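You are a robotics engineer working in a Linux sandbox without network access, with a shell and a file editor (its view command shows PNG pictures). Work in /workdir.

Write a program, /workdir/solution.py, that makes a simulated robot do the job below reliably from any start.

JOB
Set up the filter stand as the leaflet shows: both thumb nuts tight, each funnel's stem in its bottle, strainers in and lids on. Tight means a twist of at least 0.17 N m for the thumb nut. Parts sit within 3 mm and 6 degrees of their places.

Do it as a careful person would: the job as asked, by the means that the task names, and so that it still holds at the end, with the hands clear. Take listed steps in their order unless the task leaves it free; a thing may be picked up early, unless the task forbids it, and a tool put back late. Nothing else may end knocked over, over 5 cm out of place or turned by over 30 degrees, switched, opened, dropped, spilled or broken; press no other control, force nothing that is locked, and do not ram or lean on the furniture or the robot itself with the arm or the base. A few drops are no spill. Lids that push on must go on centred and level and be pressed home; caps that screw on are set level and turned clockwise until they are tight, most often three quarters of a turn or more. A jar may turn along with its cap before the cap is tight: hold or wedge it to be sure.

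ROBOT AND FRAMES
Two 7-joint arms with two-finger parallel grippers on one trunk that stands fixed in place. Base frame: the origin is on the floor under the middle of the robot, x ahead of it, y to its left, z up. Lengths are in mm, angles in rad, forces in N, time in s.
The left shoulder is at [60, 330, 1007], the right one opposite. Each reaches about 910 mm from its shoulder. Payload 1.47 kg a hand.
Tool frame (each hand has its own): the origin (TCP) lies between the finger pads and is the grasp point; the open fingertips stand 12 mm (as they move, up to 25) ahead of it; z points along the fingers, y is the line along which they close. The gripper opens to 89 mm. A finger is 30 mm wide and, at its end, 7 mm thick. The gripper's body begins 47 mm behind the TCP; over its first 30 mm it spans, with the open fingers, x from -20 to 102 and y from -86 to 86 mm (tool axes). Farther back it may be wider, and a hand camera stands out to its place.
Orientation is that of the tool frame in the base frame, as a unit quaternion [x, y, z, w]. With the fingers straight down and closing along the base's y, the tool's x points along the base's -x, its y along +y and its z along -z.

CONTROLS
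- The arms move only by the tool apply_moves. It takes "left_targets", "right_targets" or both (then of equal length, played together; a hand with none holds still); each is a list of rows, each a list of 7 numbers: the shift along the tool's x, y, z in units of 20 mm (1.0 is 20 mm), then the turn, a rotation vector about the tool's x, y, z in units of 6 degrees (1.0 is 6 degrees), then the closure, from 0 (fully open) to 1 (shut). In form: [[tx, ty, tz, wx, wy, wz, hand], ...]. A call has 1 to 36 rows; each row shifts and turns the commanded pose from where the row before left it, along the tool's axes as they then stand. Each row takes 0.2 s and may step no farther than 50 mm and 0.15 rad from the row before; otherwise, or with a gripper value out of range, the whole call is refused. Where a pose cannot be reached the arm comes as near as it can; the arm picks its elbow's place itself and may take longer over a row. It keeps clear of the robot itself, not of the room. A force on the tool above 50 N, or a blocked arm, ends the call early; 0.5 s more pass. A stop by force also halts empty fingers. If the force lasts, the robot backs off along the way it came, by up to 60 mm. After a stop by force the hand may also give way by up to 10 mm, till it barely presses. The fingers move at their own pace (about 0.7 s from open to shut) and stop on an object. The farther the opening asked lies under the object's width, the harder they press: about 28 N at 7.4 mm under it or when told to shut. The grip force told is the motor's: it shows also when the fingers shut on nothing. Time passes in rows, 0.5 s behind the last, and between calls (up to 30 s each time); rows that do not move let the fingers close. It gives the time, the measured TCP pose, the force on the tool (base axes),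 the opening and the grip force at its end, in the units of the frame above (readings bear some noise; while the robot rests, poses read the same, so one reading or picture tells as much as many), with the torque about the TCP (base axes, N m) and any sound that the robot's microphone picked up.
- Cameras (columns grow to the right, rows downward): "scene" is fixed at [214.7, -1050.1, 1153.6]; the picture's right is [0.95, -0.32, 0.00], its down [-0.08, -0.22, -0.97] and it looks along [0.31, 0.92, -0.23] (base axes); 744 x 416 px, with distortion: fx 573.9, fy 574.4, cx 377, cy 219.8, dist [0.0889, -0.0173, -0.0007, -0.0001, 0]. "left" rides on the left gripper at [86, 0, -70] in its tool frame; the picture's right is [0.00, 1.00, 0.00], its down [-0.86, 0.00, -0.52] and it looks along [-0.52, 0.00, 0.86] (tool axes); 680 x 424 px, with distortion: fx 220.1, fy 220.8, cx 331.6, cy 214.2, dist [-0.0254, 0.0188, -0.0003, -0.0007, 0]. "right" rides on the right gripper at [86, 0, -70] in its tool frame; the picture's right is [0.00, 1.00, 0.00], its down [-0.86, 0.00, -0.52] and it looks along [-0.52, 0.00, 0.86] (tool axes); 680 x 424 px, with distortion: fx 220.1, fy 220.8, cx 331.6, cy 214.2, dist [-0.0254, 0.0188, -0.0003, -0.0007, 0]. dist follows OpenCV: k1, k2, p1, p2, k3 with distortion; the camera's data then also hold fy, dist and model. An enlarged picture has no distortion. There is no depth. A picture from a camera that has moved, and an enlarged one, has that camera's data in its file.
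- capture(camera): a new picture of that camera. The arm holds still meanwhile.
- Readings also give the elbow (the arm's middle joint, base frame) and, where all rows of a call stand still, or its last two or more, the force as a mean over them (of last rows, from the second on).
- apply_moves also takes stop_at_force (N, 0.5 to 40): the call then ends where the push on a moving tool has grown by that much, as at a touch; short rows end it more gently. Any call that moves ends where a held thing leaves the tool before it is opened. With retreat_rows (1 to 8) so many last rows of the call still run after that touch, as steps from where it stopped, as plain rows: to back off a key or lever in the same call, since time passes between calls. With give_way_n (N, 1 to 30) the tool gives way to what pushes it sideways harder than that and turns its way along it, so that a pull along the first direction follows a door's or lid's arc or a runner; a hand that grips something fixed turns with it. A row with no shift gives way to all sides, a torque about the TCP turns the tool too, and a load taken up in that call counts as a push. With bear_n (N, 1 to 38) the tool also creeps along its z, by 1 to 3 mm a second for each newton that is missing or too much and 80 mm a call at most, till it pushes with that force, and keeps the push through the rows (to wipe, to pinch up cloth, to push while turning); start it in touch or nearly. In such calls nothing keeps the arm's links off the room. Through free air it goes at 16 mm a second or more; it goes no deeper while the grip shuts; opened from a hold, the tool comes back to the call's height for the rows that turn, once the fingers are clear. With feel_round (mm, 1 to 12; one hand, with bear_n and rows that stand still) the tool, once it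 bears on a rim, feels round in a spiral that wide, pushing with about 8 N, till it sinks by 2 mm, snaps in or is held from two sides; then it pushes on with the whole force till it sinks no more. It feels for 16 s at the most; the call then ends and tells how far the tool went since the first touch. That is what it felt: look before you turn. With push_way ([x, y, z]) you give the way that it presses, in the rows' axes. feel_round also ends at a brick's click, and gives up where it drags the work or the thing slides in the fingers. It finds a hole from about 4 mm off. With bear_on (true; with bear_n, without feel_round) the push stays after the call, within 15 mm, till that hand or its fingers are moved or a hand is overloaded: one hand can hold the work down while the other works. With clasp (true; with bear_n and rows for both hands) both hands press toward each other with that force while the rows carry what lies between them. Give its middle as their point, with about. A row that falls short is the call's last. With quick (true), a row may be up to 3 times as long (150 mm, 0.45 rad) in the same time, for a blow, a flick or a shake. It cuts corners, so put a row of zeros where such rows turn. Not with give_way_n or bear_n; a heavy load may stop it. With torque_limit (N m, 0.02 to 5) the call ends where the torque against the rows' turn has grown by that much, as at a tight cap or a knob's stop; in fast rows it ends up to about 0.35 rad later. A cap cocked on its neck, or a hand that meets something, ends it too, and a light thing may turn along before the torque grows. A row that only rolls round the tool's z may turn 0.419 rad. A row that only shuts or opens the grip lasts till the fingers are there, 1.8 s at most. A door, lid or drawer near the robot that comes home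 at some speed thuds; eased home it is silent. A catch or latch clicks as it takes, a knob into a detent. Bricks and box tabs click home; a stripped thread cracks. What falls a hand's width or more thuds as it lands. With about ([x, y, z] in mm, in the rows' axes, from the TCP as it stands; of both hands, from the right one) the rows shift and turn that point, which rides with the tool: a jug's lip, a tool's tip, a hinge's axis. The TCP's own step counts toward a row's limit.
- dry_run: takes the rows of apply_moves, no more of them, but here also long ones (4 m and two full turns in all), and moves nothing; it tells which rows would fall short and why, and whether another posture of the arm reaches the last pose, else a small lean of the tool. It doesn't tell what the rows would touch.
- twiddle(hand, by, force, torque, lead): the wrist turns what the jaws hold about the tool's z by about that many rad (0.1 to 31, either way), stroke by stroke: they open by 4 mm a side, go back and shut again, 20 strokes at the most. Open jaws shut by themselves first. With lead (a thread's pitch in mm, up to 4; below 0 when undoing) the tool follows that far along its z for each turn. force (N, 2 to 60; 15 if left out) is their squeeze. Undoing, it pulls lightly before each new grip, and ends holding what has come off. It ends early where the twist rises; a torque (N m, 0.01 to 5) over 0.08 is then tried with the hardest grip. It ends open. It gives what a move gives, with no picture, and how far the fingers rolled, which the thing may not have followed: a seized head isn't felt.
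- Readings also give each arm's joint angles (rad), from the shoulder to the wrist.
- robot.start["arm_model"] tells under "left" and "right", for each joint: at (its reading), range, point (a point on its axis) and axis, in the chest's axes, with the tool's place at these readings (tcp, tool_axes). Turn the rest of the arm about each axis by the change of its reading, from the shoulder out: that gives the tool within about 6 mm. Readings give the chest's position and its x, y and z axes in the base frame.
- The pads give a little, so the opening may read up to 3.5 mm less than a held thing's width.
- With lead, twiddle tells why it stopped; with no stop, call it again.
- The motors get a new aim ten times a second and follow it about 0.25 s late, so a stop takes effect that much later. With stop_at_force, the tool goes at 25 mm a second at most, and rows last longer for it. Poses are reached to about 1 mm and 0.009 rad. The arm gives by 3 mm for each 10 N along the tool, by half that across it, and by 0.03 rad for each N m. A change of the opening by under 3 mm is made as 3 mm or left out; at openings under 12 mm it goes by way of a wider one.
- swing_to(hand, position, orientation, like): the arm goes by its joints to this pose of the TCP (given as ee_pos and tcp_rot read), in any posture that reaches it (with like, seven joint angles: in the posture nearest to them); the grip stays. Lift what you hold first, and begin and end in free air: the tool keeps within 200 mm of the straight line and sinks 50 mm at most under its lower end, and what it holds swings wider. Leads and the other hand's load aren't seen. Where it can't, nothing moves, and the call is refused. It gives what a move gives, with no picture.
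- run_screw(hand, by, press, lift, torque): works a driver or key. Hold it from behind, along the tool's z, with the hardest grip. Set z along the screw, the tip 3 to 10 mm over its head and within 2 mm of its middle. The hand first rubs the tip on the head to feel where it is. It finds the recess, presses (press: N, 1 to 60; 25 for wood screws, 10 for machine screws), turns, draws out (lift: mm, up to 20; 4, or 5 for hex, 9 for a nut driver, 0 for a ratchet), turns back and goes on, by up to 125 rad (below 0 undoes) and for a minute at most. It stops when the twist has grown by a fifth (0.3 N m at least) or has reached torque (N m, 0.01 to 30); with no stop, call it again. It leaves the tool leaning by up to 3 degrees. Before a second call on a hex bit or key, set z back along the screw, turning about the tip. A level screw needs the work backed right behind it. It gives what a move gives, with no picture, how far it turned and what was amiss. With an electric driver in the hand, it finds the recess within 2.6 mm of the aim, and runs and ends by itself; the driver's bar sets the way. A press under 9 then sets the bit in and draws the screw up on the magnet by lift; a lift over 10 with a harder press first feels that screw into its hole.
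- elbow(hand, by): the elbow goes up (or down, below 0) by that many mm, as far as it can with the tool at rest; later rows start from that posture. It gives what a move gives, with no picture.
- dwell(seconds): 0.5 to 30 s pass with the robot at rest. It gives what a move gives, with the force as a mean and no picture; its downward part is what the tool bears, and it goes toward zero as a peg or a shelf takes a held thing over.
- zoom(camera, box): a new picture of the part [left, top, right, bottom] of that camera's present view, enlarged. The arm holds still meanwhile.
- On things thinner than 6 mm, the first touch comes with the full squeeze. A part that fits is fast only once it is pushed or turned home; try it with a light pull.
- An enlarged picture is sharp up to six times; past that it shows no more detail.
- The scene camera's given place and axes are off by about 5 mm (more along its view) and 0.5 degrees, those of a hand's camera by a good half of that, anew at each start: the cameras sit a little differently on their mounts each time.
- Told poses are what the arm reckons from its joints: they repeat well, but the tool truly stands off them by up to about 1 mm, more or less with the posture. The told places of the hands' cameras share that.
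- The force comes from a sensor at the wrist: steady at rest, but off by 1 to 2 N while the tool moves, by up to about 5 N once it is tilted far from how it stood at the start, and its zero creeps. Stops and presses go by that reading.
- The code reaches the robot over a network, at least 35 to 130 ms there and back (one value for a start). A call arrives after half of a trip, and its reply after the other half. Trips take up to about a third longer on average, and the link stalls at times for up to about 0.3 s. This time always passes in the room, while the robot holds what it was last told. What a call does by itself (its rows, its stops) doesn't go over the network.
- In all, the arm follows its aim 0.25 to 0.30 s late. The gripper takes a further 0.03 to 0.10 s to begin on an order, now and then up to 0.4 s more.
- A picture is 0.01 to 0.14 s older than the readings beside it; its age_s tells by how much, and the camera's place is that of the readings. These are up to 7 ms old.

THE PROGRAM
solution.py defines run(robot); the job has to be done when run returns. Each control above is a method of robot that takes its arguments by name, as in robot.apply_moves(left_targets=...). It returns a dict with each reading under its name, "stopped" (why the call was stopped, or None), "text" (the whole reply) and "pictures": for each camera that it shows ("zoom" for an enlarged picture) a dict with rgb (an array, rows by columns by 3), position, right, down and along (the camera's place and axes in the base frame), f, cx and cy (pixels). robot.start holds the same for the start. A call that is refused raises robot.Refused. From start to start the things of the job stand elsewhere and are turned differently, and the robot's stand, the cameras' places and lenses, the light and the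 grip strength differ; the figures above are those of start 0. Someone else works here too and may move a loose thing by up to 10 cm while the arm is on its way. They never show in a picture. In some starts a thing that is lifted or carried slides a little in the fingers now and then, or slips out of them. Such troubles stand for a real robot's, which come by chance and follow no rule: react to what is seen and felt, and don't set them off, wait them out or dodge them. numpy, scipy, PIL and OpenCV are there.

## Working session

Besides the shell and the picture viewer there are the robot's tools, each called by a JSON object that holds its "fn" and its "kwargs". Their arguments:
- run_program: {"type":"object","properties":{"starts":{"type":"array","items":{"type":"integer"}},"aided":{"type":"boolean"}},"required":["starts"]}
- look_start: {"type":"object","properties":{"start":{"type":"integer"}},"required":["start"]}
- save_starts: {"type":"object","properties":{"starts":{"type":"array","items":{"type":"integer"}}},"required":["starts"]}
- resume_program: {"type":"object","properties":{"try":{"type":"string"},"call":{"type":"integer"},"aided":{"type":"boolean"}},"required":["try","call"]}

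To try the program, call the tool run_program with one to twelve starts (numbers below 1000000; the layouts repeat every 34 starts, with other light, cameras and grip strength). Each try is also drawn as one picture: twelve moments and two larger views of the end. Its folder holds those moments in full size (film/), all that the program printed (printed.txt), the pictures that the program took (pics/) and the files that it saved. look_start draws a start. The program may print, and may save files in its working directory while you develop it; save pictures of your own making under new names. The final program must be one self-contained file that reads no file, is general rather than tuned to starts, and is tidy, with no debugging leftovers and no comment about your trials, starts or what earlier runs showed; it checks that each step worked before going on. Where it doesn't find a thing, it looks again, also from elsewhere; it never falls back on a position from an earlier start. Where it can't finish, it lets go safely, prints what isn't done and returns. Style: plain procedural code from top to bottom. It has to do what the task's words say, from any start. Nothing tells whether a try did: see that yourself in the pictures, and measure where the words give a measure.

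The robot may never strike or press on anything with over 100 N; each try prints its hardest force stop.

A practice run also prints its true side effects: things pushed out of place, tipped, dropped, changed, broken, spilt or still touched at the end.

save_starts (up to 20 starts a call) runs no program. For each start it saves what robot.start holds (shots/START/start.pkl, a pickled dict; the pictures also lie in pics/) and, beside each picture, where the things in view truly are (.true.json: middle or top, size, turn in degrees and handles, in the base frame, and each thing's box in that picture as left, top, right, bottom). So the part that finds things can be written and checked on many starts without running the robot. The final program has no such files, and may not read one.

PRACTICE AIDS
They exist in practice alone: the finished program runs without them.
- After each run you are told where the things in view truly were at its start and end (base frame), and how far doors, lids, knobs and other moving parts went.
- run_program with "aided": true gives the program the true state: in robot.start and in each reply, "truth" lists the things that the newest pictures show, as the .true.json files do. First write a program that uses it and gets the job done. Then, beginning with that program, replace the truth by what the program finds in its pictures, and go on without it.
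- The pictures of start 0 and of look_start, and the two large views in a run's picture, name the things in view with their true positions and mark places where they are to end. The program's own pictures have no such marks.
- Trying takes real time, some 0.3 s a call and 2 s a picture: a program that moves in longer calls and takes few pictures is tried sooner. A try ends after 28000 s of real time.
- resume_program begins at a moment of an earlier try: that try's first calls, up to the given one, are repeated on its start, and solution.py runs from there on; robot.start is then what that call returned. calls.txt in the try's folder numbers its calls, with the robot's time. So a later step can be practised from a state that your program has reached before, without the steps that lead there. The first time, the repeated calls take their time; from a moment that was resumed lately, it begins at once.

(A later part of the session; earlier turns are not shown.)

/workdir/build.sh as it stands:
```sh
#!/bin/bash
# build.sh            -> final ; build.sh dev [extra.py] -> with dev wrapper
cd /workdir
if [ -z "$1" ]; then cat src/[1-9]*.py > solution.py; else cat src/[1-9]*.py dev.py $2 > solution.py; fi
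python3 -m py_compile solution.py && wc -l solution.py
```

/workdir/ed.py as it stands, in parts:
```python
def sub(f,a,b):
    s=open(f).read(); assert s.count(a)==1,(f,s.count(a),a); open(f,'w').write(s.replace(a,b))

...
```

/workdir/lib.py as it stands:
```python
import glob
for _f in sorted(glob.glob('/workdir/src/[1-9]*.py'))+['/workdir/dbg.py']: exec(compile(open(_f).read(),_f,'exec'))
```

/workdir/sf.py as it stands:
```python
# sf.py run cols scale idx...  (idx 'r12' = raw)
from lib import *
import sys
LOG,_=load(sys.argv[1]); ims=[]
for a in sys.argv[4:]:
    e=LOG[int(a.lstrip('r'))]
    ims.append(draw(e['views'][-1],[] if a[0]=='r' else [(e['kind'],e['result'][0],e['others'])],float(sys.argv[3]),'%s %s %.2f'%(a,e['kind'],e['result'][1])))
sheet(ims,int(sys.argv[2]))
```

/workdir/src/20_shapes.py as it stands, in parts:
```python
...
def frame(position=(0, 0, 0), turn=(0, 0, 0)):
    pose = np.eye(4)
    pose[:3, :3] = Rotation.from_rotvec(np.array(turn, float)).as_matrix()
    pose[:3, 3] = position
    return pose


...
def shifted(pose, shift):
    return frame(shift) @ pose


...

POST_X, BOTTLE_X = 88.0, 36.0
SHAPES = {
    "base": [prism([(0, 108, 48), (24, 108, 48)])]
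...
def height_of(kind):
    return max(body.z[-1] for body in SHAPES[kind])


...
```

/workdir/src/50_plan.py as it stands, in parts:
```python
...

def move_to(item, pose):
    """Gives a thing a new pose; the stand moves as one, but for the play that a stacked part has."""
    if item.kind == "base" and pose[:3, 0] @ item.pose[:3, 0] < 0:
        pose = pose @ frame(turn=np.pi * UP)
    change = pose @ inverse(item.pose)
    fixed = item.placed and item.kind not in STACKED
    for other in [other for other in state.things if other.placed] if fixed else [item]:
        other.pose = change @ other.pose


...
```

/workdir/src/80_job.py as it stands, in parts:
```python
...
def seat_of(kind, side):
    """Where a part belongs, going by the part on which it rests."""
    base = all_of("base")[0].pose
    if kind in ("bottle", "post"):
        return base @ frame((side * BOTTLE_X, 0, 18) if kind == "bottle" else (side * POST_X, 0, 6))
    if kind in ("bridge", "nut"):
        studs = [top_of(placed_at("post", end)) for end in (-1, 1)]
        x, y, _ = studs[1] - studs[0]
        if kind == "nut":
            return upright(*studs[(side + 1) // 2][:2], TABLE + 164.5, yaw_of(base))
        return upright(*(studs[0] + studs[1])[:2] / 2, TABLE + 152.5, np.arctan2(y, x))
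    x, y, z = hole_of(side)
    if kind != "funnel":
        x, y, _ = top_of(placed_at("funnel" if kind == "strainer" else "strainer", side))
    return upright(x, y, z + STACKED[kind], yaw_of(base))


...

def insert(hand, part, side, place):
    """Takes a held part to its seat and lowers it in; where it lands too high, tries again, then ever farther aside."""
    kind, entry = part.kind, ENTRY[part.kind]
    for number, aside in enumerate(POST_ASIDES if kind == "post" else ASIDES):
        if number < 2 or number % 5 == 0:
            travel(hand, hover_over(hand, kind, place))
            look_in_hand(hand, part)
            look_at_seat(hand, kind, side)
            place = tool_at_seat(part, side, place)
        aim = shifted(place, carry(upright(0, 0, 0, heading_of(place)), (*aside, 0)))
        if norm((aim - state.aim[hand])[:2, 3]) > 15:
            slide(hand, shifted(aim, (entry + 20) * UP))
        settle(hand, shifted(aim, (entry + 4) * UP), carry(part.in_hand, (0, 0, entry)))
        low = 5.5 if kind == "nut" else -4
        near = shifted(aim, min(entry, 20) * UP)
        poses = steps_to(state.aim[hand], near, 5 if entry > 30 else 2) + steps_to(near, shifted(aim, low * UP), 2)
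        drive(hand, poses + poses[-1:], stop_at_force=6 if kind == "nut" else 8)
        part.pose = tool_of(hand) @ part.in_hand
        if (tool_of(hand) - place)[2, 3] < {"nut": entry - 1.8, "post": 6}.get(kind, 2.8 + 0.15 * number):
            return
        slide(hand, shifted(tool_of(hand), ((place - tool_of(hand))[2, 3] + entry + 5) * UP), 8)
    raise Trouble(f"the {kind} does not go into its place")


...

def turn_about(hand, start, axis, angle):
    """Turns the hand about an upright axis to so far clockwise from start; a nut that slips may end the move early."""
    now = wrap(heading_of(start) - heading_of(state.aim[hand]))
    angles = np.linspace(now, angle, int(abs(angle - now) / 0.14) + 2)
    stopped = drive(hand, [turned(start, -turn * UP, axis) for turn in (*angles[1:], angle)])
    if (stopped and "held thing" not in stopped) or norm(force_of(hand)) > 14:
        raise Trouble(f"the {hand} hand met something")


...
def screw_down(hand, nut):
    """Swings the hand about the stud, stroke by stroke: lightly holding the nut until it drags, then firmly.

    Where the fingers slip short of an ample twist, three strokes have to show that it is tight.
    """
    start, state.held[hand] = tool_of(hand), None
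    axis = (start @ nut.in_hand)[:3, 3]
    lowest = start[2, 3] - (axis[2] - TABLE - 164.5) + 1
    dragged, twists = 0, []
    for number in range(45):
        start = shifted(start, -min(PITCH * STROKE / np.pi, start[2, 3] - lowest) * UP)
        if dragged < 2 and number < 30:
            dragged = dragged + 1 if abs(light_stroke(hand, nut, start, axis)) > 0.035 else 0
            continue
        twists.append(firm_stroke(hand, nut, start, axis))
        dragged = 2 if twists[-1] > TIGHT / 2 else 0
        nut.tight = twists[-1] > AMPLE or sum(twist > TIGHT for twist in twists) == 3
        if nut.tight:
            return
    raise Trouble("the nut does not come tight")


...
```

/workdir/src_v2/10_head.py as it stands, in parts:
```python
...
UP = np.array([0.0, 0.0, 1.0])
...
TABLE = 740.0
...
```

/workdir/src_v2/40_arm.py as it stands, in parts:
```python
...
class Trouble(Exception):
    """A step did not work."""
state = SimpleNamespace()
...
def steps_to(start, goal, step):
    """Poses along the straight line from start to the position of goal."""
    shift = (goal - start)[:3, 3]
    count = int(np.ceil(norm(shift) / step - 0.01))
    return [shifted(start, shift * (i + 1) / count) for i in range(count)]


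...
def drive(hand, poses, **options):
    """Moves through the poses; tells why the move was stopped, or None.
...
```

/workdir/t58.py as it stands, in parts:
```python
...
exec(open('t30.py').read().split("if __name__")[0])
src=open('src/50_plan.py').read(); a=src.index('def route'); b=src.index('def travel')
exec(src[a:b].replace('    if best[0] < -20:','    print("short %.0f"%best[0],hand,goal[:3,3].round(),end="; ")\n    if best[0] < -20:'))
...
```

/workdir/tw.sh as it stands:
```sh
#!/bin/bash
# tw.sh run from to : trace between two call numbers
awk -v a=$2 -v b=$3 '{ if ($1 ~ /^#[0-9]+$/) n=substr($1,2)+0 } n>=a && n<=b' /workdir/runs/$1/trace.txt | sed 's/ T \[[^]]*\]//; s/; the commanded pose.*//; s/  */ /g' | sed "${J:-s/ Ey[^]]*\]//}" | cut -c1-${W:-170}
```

View /workdir/v/a.png

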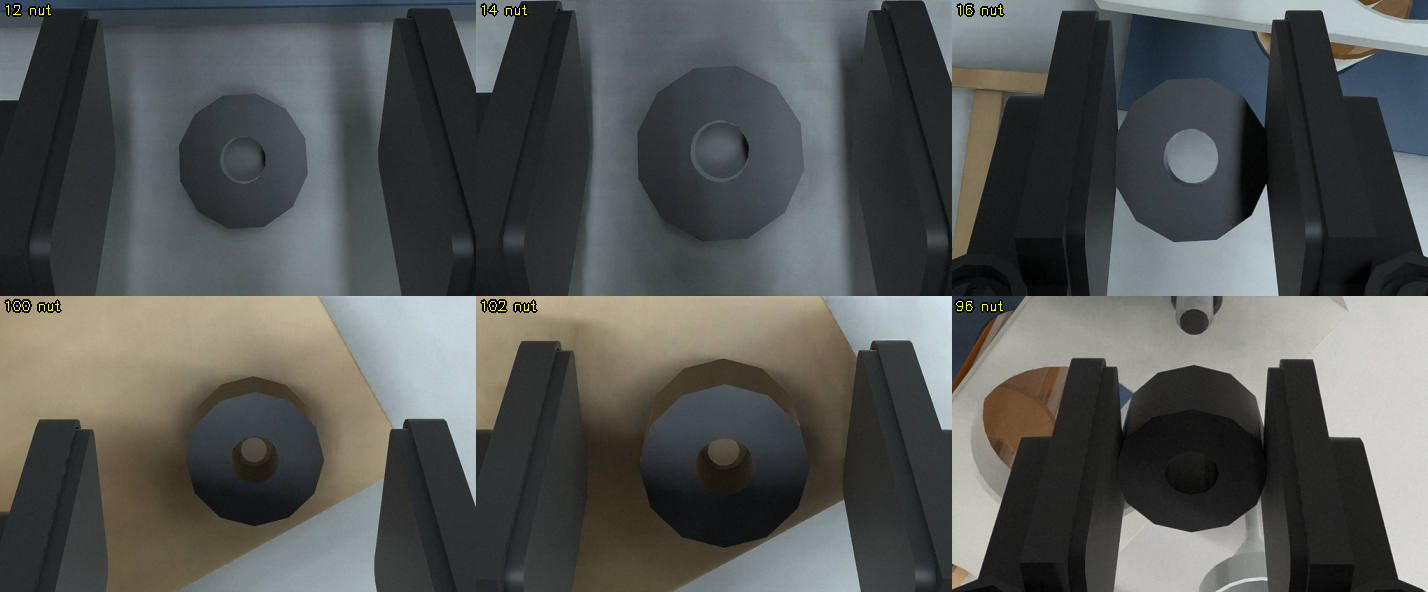

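```bash
cd /workdir && cat > xa.py <<'E'

def run(robot):
    r=robot.capture(camera='left')
    for t in r['truth']:
        if 'nut' in t['name']: _print(t)
E
./build.sh dev xa.py
```

```text
1984 solution.py
```

{"fn": "resume_program", "kwargs": {"try": "054_start180", "call": 199, "aided": true}}

```text
start 180: the program ran to its end; ended at 288 s after 1 calls; force stops 0; side effects: none; picture: runs/056_start180/film.png
truly, at the start (base frame, mm): filter stand base middle [617.0, 200.0, 752.0], turned 176.0 degrees; funnel bridge middle [422.0, 21.0, 755.0], turned -83.0 degrees; square post middle [665.0, -75.0, 831.0], turned -52.0 degrees; catch bottle middle [703.0, 73.0, 786.0], turned -146.0 degrees; plastic funnel middle [783.0, 375.0, 781.0], turned 132.0 degrees; cone strainer middle [572.0, 534.0, 765.0], turned 134.0 degrees; strainer lid middle [457.0, 367.0, 754.0], turned 73.0 degrees; square post middle [702.0, -122.0, 831.0], turned -52.0 degrees; catch bottle middle [499.0, -169.0, 786.0], turned 8.0 degrees; plastic funnel middle [556.0, 64.0, 781.0], turned -27.0 degrees; cone strainer middle [567.0, 324.0, 803.0], turned -87.0 degrees; strainer lid middle [425.0, 278.0, 754.0], turned -98.0 degrees; thumb nut middle [628.0, -104.0, 772.0], turned -52.0 degrees; thumb nut middle [665.0, -151.0, 772.0], turned -52.0 degrees; funnel rack middle [605.0, 366.0, 779.0], turned -87.0 degrees; bridge rest middle [450.0, 100.0, 745.0], turned -90.0 degrees
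truly, at the end (base frame, mm): filter stand base middle [617.0, 200.0, 752.0], turned 176.0 degrees; funnel bridge middle [618.0, 200.0, 899.0], turned -4.0 degrees; square post middle [705.0, 193.0, 831.0], turned -5.0 degrees; catch bottle middle [653.0, 197.0, 804.0], turned -94.0 degrees; plastic funnel middle [783.0, 375.0, 781.0], turned 132.0 degrees; cone strainer middle [572.0, 534.0, 765.0], turned 134.0 degrees; strainer lid middle [457.0, 367.0, 754.0], turned 73.0 degrees; square post middle [529.0, 207.0, 831.0], turned -4.0 degrees; catch bottle middle [581.0, 203.0, 804.0], turned 54.0 degrees; plastic funnel middle [556.0, 64.0, 781.0], turned -27.0 degrees; cone strainer middle [567.0, 324.0, 803.0], turned -87.0 degrees; strainer lid middle [425.0, 278.0, 754.0], turned -98.0 degrees; thumb nut middle [705.0, 193.0, 919.0], turned 33.0 degrees; thumb nut middle [603.0, 126.0, 746.0], turned 103.0 degrees; bridge rest middle [450.0, 100.0, 745.0], turned -90.0 degrees; funnel rack middle [605.0, 366.0, 779.0], turned -87.0 degrees
{'name': 'thumb nut', 'centre': [705.0, 193.0, 919.0], 'size': [25.0, 25.0, 13.0], 'yaw': 33.0, 'tilt': 0, 'foot_top_z': [912.0, 925.0]}
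{'name': 'thumb nut', 'centre': [603.0, 126.0, 746.0], 'size': [25.0, 25.0, 13.0], 'yaw': 103.0, 'tilt': 180, 'foot_top_z': [740.0, 753.0]}
```

```bash
cd /workdir && for f in runs/04[0128]*/trace.txt runs/05[34]*/trace.txt; do awk '/===== /{k=$2} k=="nut" && / insert /{l=$0} k=="nut" && /^ depth/{match(l,/F \[[^]]*\]/); f=substr(l,RSTART,RLENGTH); n=split(f,a,","); gsub(/[][]/," "); printf "%s/%s%s ", $4, a[n]+0, (l~/stopped/?"S":"")}' $f; done
```

```text
7.43/2.7 8.14/4.2 7.97/4.2 8.04/4.4 7.9/2.9 8.31/4.1 9.62/5.4 9.69/4.6 8.27/4 8.37/3.2 8.51/4.5 8.61/5.5 7.91/2.7 8.76/2.8 9.07/3.7 8.74/5.4 8.75/3.7 8.86/4.1 8.99/4.6 8.92/4.3 8.16/4 7.72/3.2 8.52/3.7 8.74/4.4 8.53/3.5 7.74/3.4 8.03/4 8.24/4.1 8.63/4.2 8.95/4.8 8.52/4.1 8.91/1S 8.04/3.5 8.31/3 8.17/2.4 8.57/3.9 8.94/4.4 9.35/5.5 8.11/3 8.25/2.9 9.32/4.4 8.8/4.5 8.38/3.2 8.43/4.7 9.45/4.9 8.63/4.2 8.47/3.1 8.48/4.3 9.59/5.3 9.21/5.4 8.66/4.1 8.06/4.6 8.87/3 8.88/4.2 8.21/2.6 8.24/4 9.34/5.1 8.6/4.9 8.88/4.4 8.32/4.9 8.75/4.2 9.09/3.9 8.92/4.2 8.36/4.4 8.58/4.6 9.25/2.1 8.64/3.8 
```

```bash
cd /workdir && python3 - <<'E'
from ed import sub
sub('src/50_plan.py','''def move_to(item, pose):
    """Gives a thing a new pose; the stand moves as one, but for the play that a stacked part has."""
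    if item.kind == "base" and pose[:3, 0] @ item.pose[:3, 0] < 0:
        pose = pose @ frame(turn=np.pi * UP)
''','''def other_way_up(nut_pose):
    return nut_pose @ frame(height_of("nut") * UP, (np.pi, 0, 0))


def move_to(item, pose):
    """Gives a thing a new pose; the stand moves as one, but for the play that a stacked part has.

    The base and a nut look the same either way round, so they keep the way that they had.
    """
    if item.kind == "base" and pose[:3, 0] @ item.pose[:3, 0] < 0:
        pose = pose @ frame(turn=np.pi * UP)
    if item.kind == "nut" and pose[:3, 2] @ item.pose[:3, 2] < 0:
        pose = other_way_up(pose)
''')
sub('src/80_job.py','''def turn_about(hand''','''def check_thread(hand, nut):
    """A nut that is upside down does not catch the thread, but sinks on down the stud."""
    poses = steps_to(state.aim[hand], shifted(state.aim[hand], -4 * UP), 2)
    if nut.pose[2, 3] < TABLE + BRIDGE_TOP + 6.8 and not drive(hand, poses + poses[-1:], stop_at_force=3):
        nut.in_hand = other_way_up(nut.in_hand)
        raise Trouble("the nut is upside down")


def turn_about(hand''')
sub('src/80_job.py','''        insert(hand, part, side, place)
''','''        insert(hand, part, side, place)
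    if part.kind == "nut" and not on_stud:
        check_thread(hand, part)
''')
sub('src/20_shapes.py','POST_X, BOTTLE_X = 88.0, 36.0\n','POST_X, BOTTLE_X, BRIDGE_TOP = 88.0, 36.0, 164.5\n')
s=open('src/80_job.py').read().replace('TABLE + 164.5','TABLE + BRIDGE_TOP').replace('TABLE - 164.5','TABLE - BRIDGE_TOP').replace('TABLE + 152.5','TABLE + BRIDGE_TOP - 12'); open('src/80_job.py','w').write(s)
E
grep -n "BRIDGE_TOP" src/*.py | cut -c1-170; ./rs.sh 054_start180 199 nut ""
```

```text
src/20_shapes.py:65:POST_X, BOTTLE_X, BRIDGE_TOP = 88.0, 36.0, 164.5
src/80_job.py:44:            return upright(*studs[(side + 1) // 2][:2], TABLE + BRIDGE_TOP, yaw_of(base))
src/80_job.py:45:        return upright(*(studs[0] + studs[1])[:2] / 2, TABLE + BRIDGE_TOP - 12, np.arctan2(y, x))
src/80_job.py:234:    if nut.pose[2, 3] < TABLE + BRIDGE_TOP + 6.8 and not drive(hand, poses + poses[-1:], stop_at_force=3):
src/80_job.py:284:    lowest = start[2, 3] - (axis[2] - TABLE - BRIDGE_TOP) + 1
2015 solution.py
```

{"fn": "resume_program", "kwargs": {"try": "054_start180", "call": 199}}

```text
start 180: the program ran to its end; ended at 1326 s after 792 calls; force stops 3, the hardest at 50 N; side effects: none; picture: runs/057_start180/film.png
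truly, at the start (base frame, mm): filter stand base middle [617.0, 200.0, 752.0], turned 176.0 degrees; funnel bridge middle [422.0, 21.0, 755.0], turned -83.0 degrees; square post middle [665.0, -75.0, 831.0], turned -52.0 degrees; catch bottle middle [703.0, 73.0, 786.0], turned -146.0 degrees; plastic funnel middle [783.0, 375.0, 781.0], turned 132.0 degrees; cone strainer middle [572.0, 534.0, 765.0], turned 134.0 degrees; strainer lid middle [457.0, 367.0, 754.0], turned 73.0 degrees; square post middle [702.0, -122.0, 831.0], turned -52.0 degrees; catch bottle middle [499.0, -169.0, 786.0], turned 8.0 degrees; plastic funnel middle [556.0, 64.0, 781.0], turned -27.0 degrees; cone strainer middle [567.0, 324.0, 803.0], turned -87.0 degrees; strainer lid middle [425.0, 278.0, 754.0], turned -98.0 degrees; thumb nut middle [628.0, -104.0, 772.0], turned -52.0 degrees; thumb nut middle [665.0, -151.0, 772.0], turned -52.0 degrees; funnel rack middle [605.0, 366.0, 779.0], turned -87.0 degrees; bridge rest middle [450.0, 100.0, 745.0], turned -90.0 degrees
truly, at the end (base frame, mm): filter stand base middle [610.0, 201.0, 752.0], turned 176.0 degrees; funnel bridge middle [617.0, 192.0, 908.0], turned 1.0 degrees; square post middle [701.0, 195.0, 831.0], turned -4.0 degrees; catch bottle middle [646.0, 199.0, 804.0], turned -95.0 degrees; plastic funnel middle [783.0, 375.0, 781.0], turned 132.0 degrees; cone strainer middle [572.0, 534.0, 765.0], turned 134.0 degrees; strainer lid middle [457.0, 367.0, 754.0], turned 73.0 degrees; square post middle [521.0, 191.0, 849.0], turned -9.0 degrees; catch bottle middle [574.0, 204.0, 804.0], turned 54.0 degrees; plastic funnel middle [525.0, -33.0, 756.0], turned -50.0 degrees; cone strainer middle [567.0, 324.0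, 803.0], turned -87.0 degrees; strainer lid middle [425.0, 278.0, 754.0], turned -98.0 degrees; thumb nut middle [704.0, 194.0, 919.0], turned 33.0 degrees; thumb nut middle [532.0, 189.0, 936.0], turned 14.0 degrees; funnel rack middle [605.0, 366.0, 779.0], turned -87.0 degrees; bridge rest middle [450.0, 100.0, 745.0], turned -90.0 degrees
('search', 'nut')
@203 found nut [603. 127. 749.] lean 1
@203 With a nut: no grip reaches the nut and its place.
@207 found nut [603. 126. 748.] lean 1
@233 found funnel [525. -32. 757.] lean 70
@244 found nut [603. 127. 748.] lean 1
@268 With a nut: the nut is upside down.
@286 found nut [603. 126. 748.] lean 179
@311 found nut [ 564. -117.  753.] lean 90
@339 With a nut: the nut is out of the fingers.
@413 found nut [ 574. -547.  752.] lean 90
@416 With a nut: the right hand met something.
@422 found nut [ 573. -547.  752.] lean 90
@425 With a nut: the right hand met something.
@449 found nut [ 569. -553.  751.] lean 92
@450 With a nut: the right hand met something.
@630 found nut [ 587. -353.  752.] lean 90
@631 With a nut: the right hand met something.
@801 found nut [ 589. -363.  752.] lean 90
@803 With a nut: the nut is not where it was seen.
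@991 A nut is not found.
@991 FAILED a nut could not be put in its place
```

```bash
cd /workdir && W=200 ./tw.sh 057_start180 286 345 | grep -v "swing\|travel l"
```

```text
 #291 466s travel r 26 [602.4, 106.8, 806.9] F [0.6, -0.9, -0.2] w 39.6 0.0 
 fit26 @292 seen_loose nut [602.57 124.74 754.99] r[-179.55 0.01 0.94] d [-0.1 -1.3 0. ] s 0.56 w 0.33
 fit27 @292 seen_loose nut [602.6 124.73 754.64] r[-178.59 -0.07 6.02] d [-0.1 -1.3 -0.3] s 0.54 w 0.33
 #293 468s take r 2 [602.2, 106.1, 788.0] F [0.7, -1.3, 0.0] w 39.6 0.0 
 #294 469s take r 5 [601.3, 106.4, 770.0] F [0.5, -0.9, 0.2] w 39.6 0.0 
 fit28 @295 seen_loose nut [602.54 124.62 754.99] r[-179.55 0.01 0.94] d [-0. -0.1 0. ] s 0.57 w 0.33
 fit29 @295 seen_loose nut [602.53 124.69 754.34] r[-179.15 0.01 0.57] d [-0. -0.1 -0.7] s 0.59 w 0.35
 #296 470s settle r 2 [601.4, 106.3, 770.1] F [0.5, -0.8, 0.0] w 39.6 0.0 
 #297 472s set_opening r 4 [601.3, 106.3, 770.1] F [0.4, -0.9, 0.2] w 24.1 17.0 
 #298 474s lift r 3 [601.6, 106.0, 788.7] F [0.4, -1.2, 0.1] w 24.1 17.1 
 #299 476s travel r 7 [600.9, 105.0, 910.5] F [0.7, -0.8, 0.0] w 24.1 17.4 
 #303 484s travel r 5 [549.2, -139.2, 824.9] F [0.9, -0.6, -0.8] w 24.1 17.2 
 #304 488s set_down r 19 [549.5, -138.9, 771.0] F [1.1, -1.2, -0.3] w 24.1 17.2 ["stopped in row 18 (right hand): the force on the tool changed by as much as was asked
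 #305 489s settle r 2 [549.4, -138.8, 771.0] F [1.1, -0.8, -0.4] w 24.1 16.8 
 #306 490s set_opening r 3 [549.4, -138.8, 771.0] F [0.6, -0.9, -0.8] w 33.1 0.0 
 #307 492s let_go r 4 [549.5, -138.6, 800.2] F [1.1, -0.6, -0.7] w 33.1 0.0 
== search @307 nut [ 556.75 -125.63 752.2 ] r[-46.72 80.93 46.72]
 #308 497s travel r 23 [480.0, -190.1, 1059.9] F [0.7, -0.1, -1.6] w 88.9 0.1 
 #310 499s travel r 6 [480.1, -49.6, 1060.3] F [0.6, -0.2, -1.3] w 88.9 0.1 
 match30 @311 nut [ 560. -120.] s 0.48 (array([ 564., -117., 753.]), 90) 0s
 match31 @311 nut [ 564. -117.] s 0.48 (array([ 564., -117., 753.]), 90) 0s
!! found nut [ 564. -117. 753.] lean 90
 grip left w 24 tilt 56 along 0 head 60 30 from [ 560.33 -122.7 753.08] r[-47.15 80.86 47.07] rest None 0.7s
 #312 501s travel r 2 [480.0, -49.6, 1060.1] F [0.8, -0.3, -1.4] w 88.9 0.0 
 #315 506s travel r 2 [420.2, -470.2, 1100.2] F [0.1, -0.2, -0.4] w 88.9 0.1 
 fit32 @320 seen_loose nut [ 559.87 -127.54 753.08] r[-47.15 80.86 47.08] d [-0.5 -4.8 0. ] s 0.54 w 0.31
 fit33 @320 seen_loose nut [ 560.83 -125.48 754.23] r[-46.82 80.82 46.87] d [ 0.5 -2.8 1.2] s 0.68 w 0.40
 #321 514s take l 2 [571.6, -98.7, 803.2] F [-0.3, -0.3, 0.2] w 40.0 0.0 
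 #322 516s take l 7 [573.1, -101.4, 774.0] F [-1.5, -1.0, 2.5] w 39.6 0.1 
 fit34 @323 seen_loose nut [ 561.07 -125.43 754.23] r[-47.2 80.67 47.26] d [0.2 0. 0. ] s 0.64 w 0.36
 fit35 @323 seen_loose nut [ 561.32 -124.92 754.38] r[-47.14 80.83 47.1 ] d [0.5 0.6 0.2] s 0.64 w 0.36
 #324 517s settle l 2 [573.2, -100.9, 773.9] F [-1.4, -1.1, 2.5] w 40.0 0.2 
 #325 519s set_opening l 4 [573.5, -100.1, 773.1] F [-0.2, -0.2, 0.0] w 24.1 16.1 
 #326 520s lift l 3 [573.3, -100.4, 791.4] F [-0.1, 0.0, 0.0] w 24.1 16.2 
 fit36 @332 look_in_hand nut [475.08 175.01 941.5 ] r[-0.27 0.64 36.13] d [ 0.1 0.5 -1. ] s 0.55 w 0.29
 fit37 @332 look_in_hand nut [475.03 175.15 941.32] r[ 0.79 0.96 35.28] d [ 0.1 0.7 -1.2] s 0.56 w 0.30
 fit38 @332 look_in_hand nut [475.04 175.15 941.3 ] r[ 0.78 0.95 35.23] d [0.1 0.7 8.7] s 0.55 w 0.29
 fit39 @332 look_in_hand nut [475.05 175.15 941.22] r[ 0.71 0.93 35.19] d [ 0.1 0.7 18.7] s 0.55 w 0.29
 inhand [-0.58 -0.06 0.96] [ 0.98 -0.2 0. ]
 fit40 @333 look_at_bridge bridge [621.76 201.74 892.5 ] r[ 0. 0. -4.07] d [5.6 1.5 0. ] s 0.36 w 0.31
 fit41 @333 look_at_bridge bridge [621.75 201.74 892.5 ] r[ 0. 0. -4.07] d [5.6 1.5 0. ] s 0.36 w 0.31
 fit42 @334 look_at_seat post [531.45 208.56 746. ] r[ 0. 0. -4.05] d [-3.8 0.7 0. ] s 0.45 w 0.20
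 fit43 @334 look_at_seat post [531.46 208.57 746. ] r[ 0. 0. -4.05] d [-3.8 0.7 0. ] s 0.45 w 0.20
 #335 530s insert l 4 [514.7, 198.5, 965.2] F [-0.1, 0.1, -0.6] w 24.1 16.4 
 #336 531s settle l 2 [514.5, 198.3, 949.5] F [0.1, 0.2, -0.8] w 24.1 16.4 
 #337 533s insert l 7 [515.3, 197.8, 945.0] F [0.0, 0.2, -0.2] w 24.1 16.1 ["stopped in row 7 (left hand): the force on the tool changed by as much as was asked
 #338 534s insert l 2 [515.4, 197.7, 949.5] F [0.0, -0.2, -2.2] w 24.1 15.9 
!! With a nut: the nut is out of the fingers.
 #340 537s set_opening l 2 [460.1, 166.7, 971.0] F [-0.1, 0.1, -0.6] w 20.9 0.0 
 #341 539s free_hand l 6 [459.6, 165.7, 1030.7] F [0.1, 0.2, -0.6] w 20.9 0.1 
== search @341 nut [476.58 176.63 941.94] r[ 0.01 -0.05 36.04]
```

View /workdir/runs/057_start180/film.png

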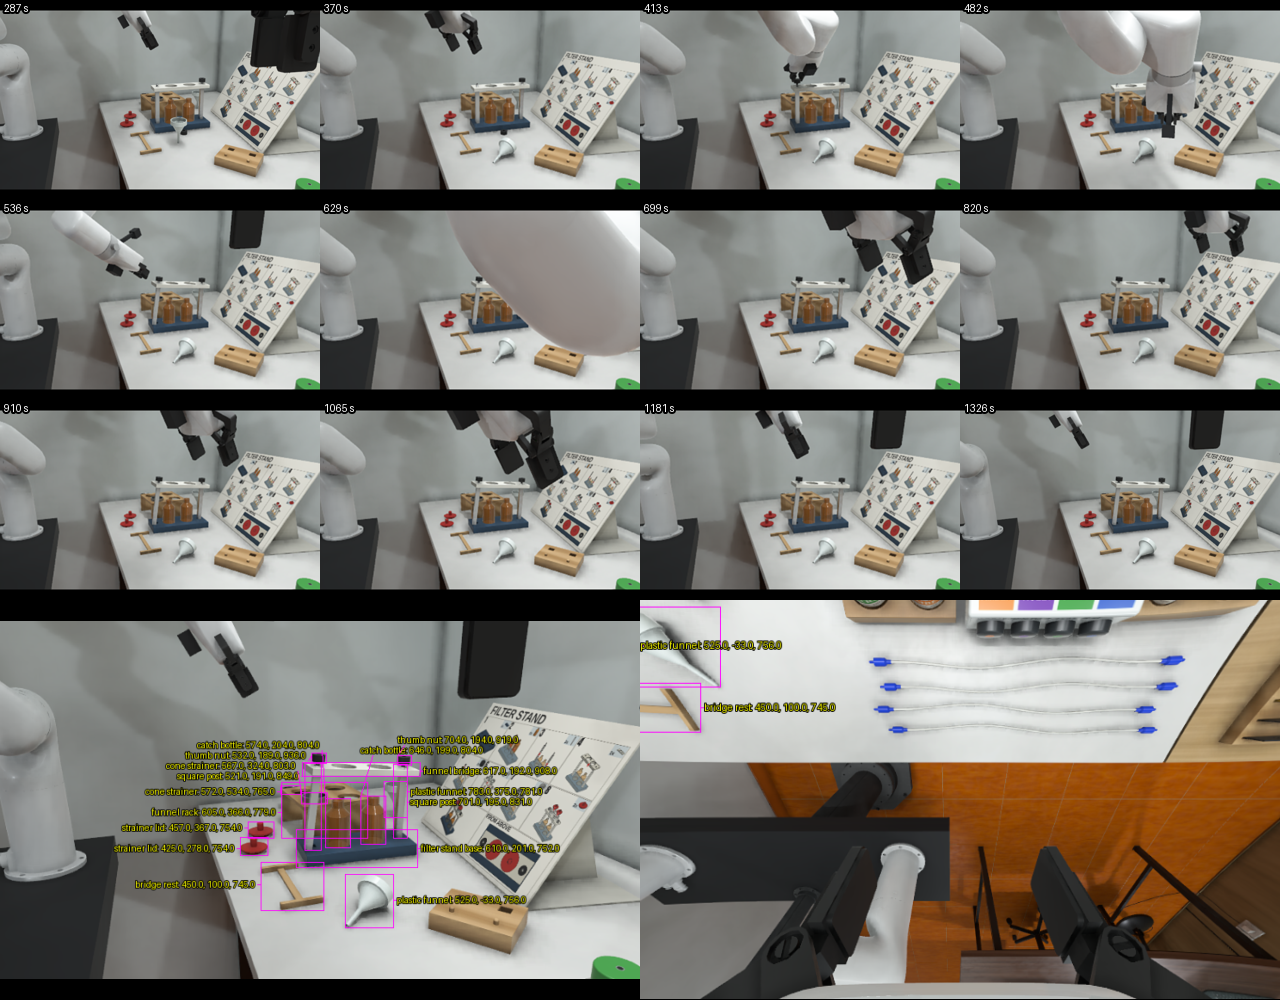

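```bash
cd /workdir && grep -B1 "found nut" runs/057_start180/trace.txt | grep match | cut -c1-120; echo; for k in nut bottle lid funnel strainer post bridge base; do echo -n "$k: "; grep -h -B1 "found $k" runs/0[345]*/trace.txt | grep match | sed 's/.* s \([0-9.]*\) .*/\1/' | sort -n | tr '\n' ' ' | cut -c1-420; echo; done; python3 sf.py 057_start180 3 0.6 $(grep -B1 "found nut" runs/057_start180/trace.txt | grep -o "match[0-9]*" | sed 's/match//' | tail -6)
```

```text
  match1 @203 nut [603. 127.] s 0.42 (array([603., 127., 749.]), 1) 1s
  match3 @207 nut [603. 126.] s 0.33 (array([603., 126., 748.]), 1) 1s
  match11 @244 nut [603. 127.] s 0.46 (array([603., 127., 748.]), 1) 0s
  match25 @286 nut [603. 126.] s 0.45 (array([603., 126., 748.]), 1) 1s
  match31 @311 nut [ 564. -117.] s 0.48 (array([ 564., -117.,  753.]), 90) 0s
  match63 @413 nut [ 574. -547.] s 0.24 (array([ 574., -547.,  752.]), 90) 1s
  match65 @422 nut [ 573. -547.] s 0.22 (array([ 568., -537.,  752.]), 90) 1s
  match78 @449 nut [ 569. -553.] s 0.24 (array([ 569., -553.,  751.]), 92) 1s
  match118 @630 nut [ 587. -345.] s 0.29 (array([ 587., -353.,  752.]), 90) 0s
  match158 @801 nut [ 587. -352.] s 0.31 (array([ 589., -363.,  752.]), 90) 0s

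nut: 0.22 0.24 0.24 0.29 0.31 0.31 0.32 0.33 0.33 0.35 0.37 0.38 0.38 0.38 0.39 0.40 0.40 0.40 0.40 0.41 0.42 0.42 0.42 0.42 0.42 0.43 0.43 0.43 0.44 0.44 0.44 0.44 0.45 0.45 0.45 0.45 0.46 0.46 0.48 0.50 0.50 0.51 

bottle: 0.21 0.29 0.31 0.33 0.34 0.36 0.36 0.36 0.39 0.40 0.40 0.41 0.41 0.41 0.41 0.41 0.41 0.42 0.42 0.42 0.42 0.42 0.42 0.42 0.42 0.42 0.42 0.42 0.42 0.42 0.42 0.43 0.43 0.44 0.49 0.52 0.53 0.53 0.53 0.54 0.55 0.56 0.59 

lid: 0.27 0.37 0.37 0.37 0.37 0.37 0.38 0.38 0.38 0.38 0.38 0.38 0.39 0.40 0.42 0.43 0.43 0.44 0.44 0.44 0.45 0.45 0.45 0.46 0.46 0.47 0.48 0.48 0.49 0.50 0.52 0.60 

funnel: 0.26 0.29 0.30 0.31 0.36 0.36 0.37 0.38 0.38 0.39 0.41 0.43 0.44 

strainer: 0.16 0.21 0.22 0.23 0.23 0.26 0.30 0.32 0.32 0.32 0.33 0.33 0.34 0.34 0.34 0.34 0.34 0.35 0.36 0.36 0.36 0.36 0.37 0.37 0.41 0.57 0.61 0.63 0.65 0.65 0.66 0.66 0.67 0.67 0.67 0.68 0.68 0.68 0.68 

post: 0.20 0.23 0.24 0.24 0.25 0.26 0.27 0.27 0.30 0.31 0.31 0.31 0.31 0.31 0.31 0.31 0.31 0.32 0.32 0.32 0.32 0.32 0.33 0.33 0.33 0.34 0.34 0.34 0.34 0.34 0.34 0.35 0.36 0.36 0.37 0.38 0.38 0.38 0.38 0.38 0.38 0.38 0.39 0.39 0.39 0.39 0.40 0.40 0.40 0.42 0.43 0.43 0.43 0.43 0.44 0.44 0.44 0.44 0.45 0.45 0.45 0.45 0.45 0.46 0.46 0.46 0.46 0.46 0.47 0.47 0.47 0.47 0.47 0.48 0.48 0.49 0.49 0.49 0.49 0.50 0.50 0.50 0.50 0.50 

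bridge: 0.44 0.44 0.45 0.46 0.46 0.47 0.51 0.54 0.57 0.58 

base: 0.36 
```

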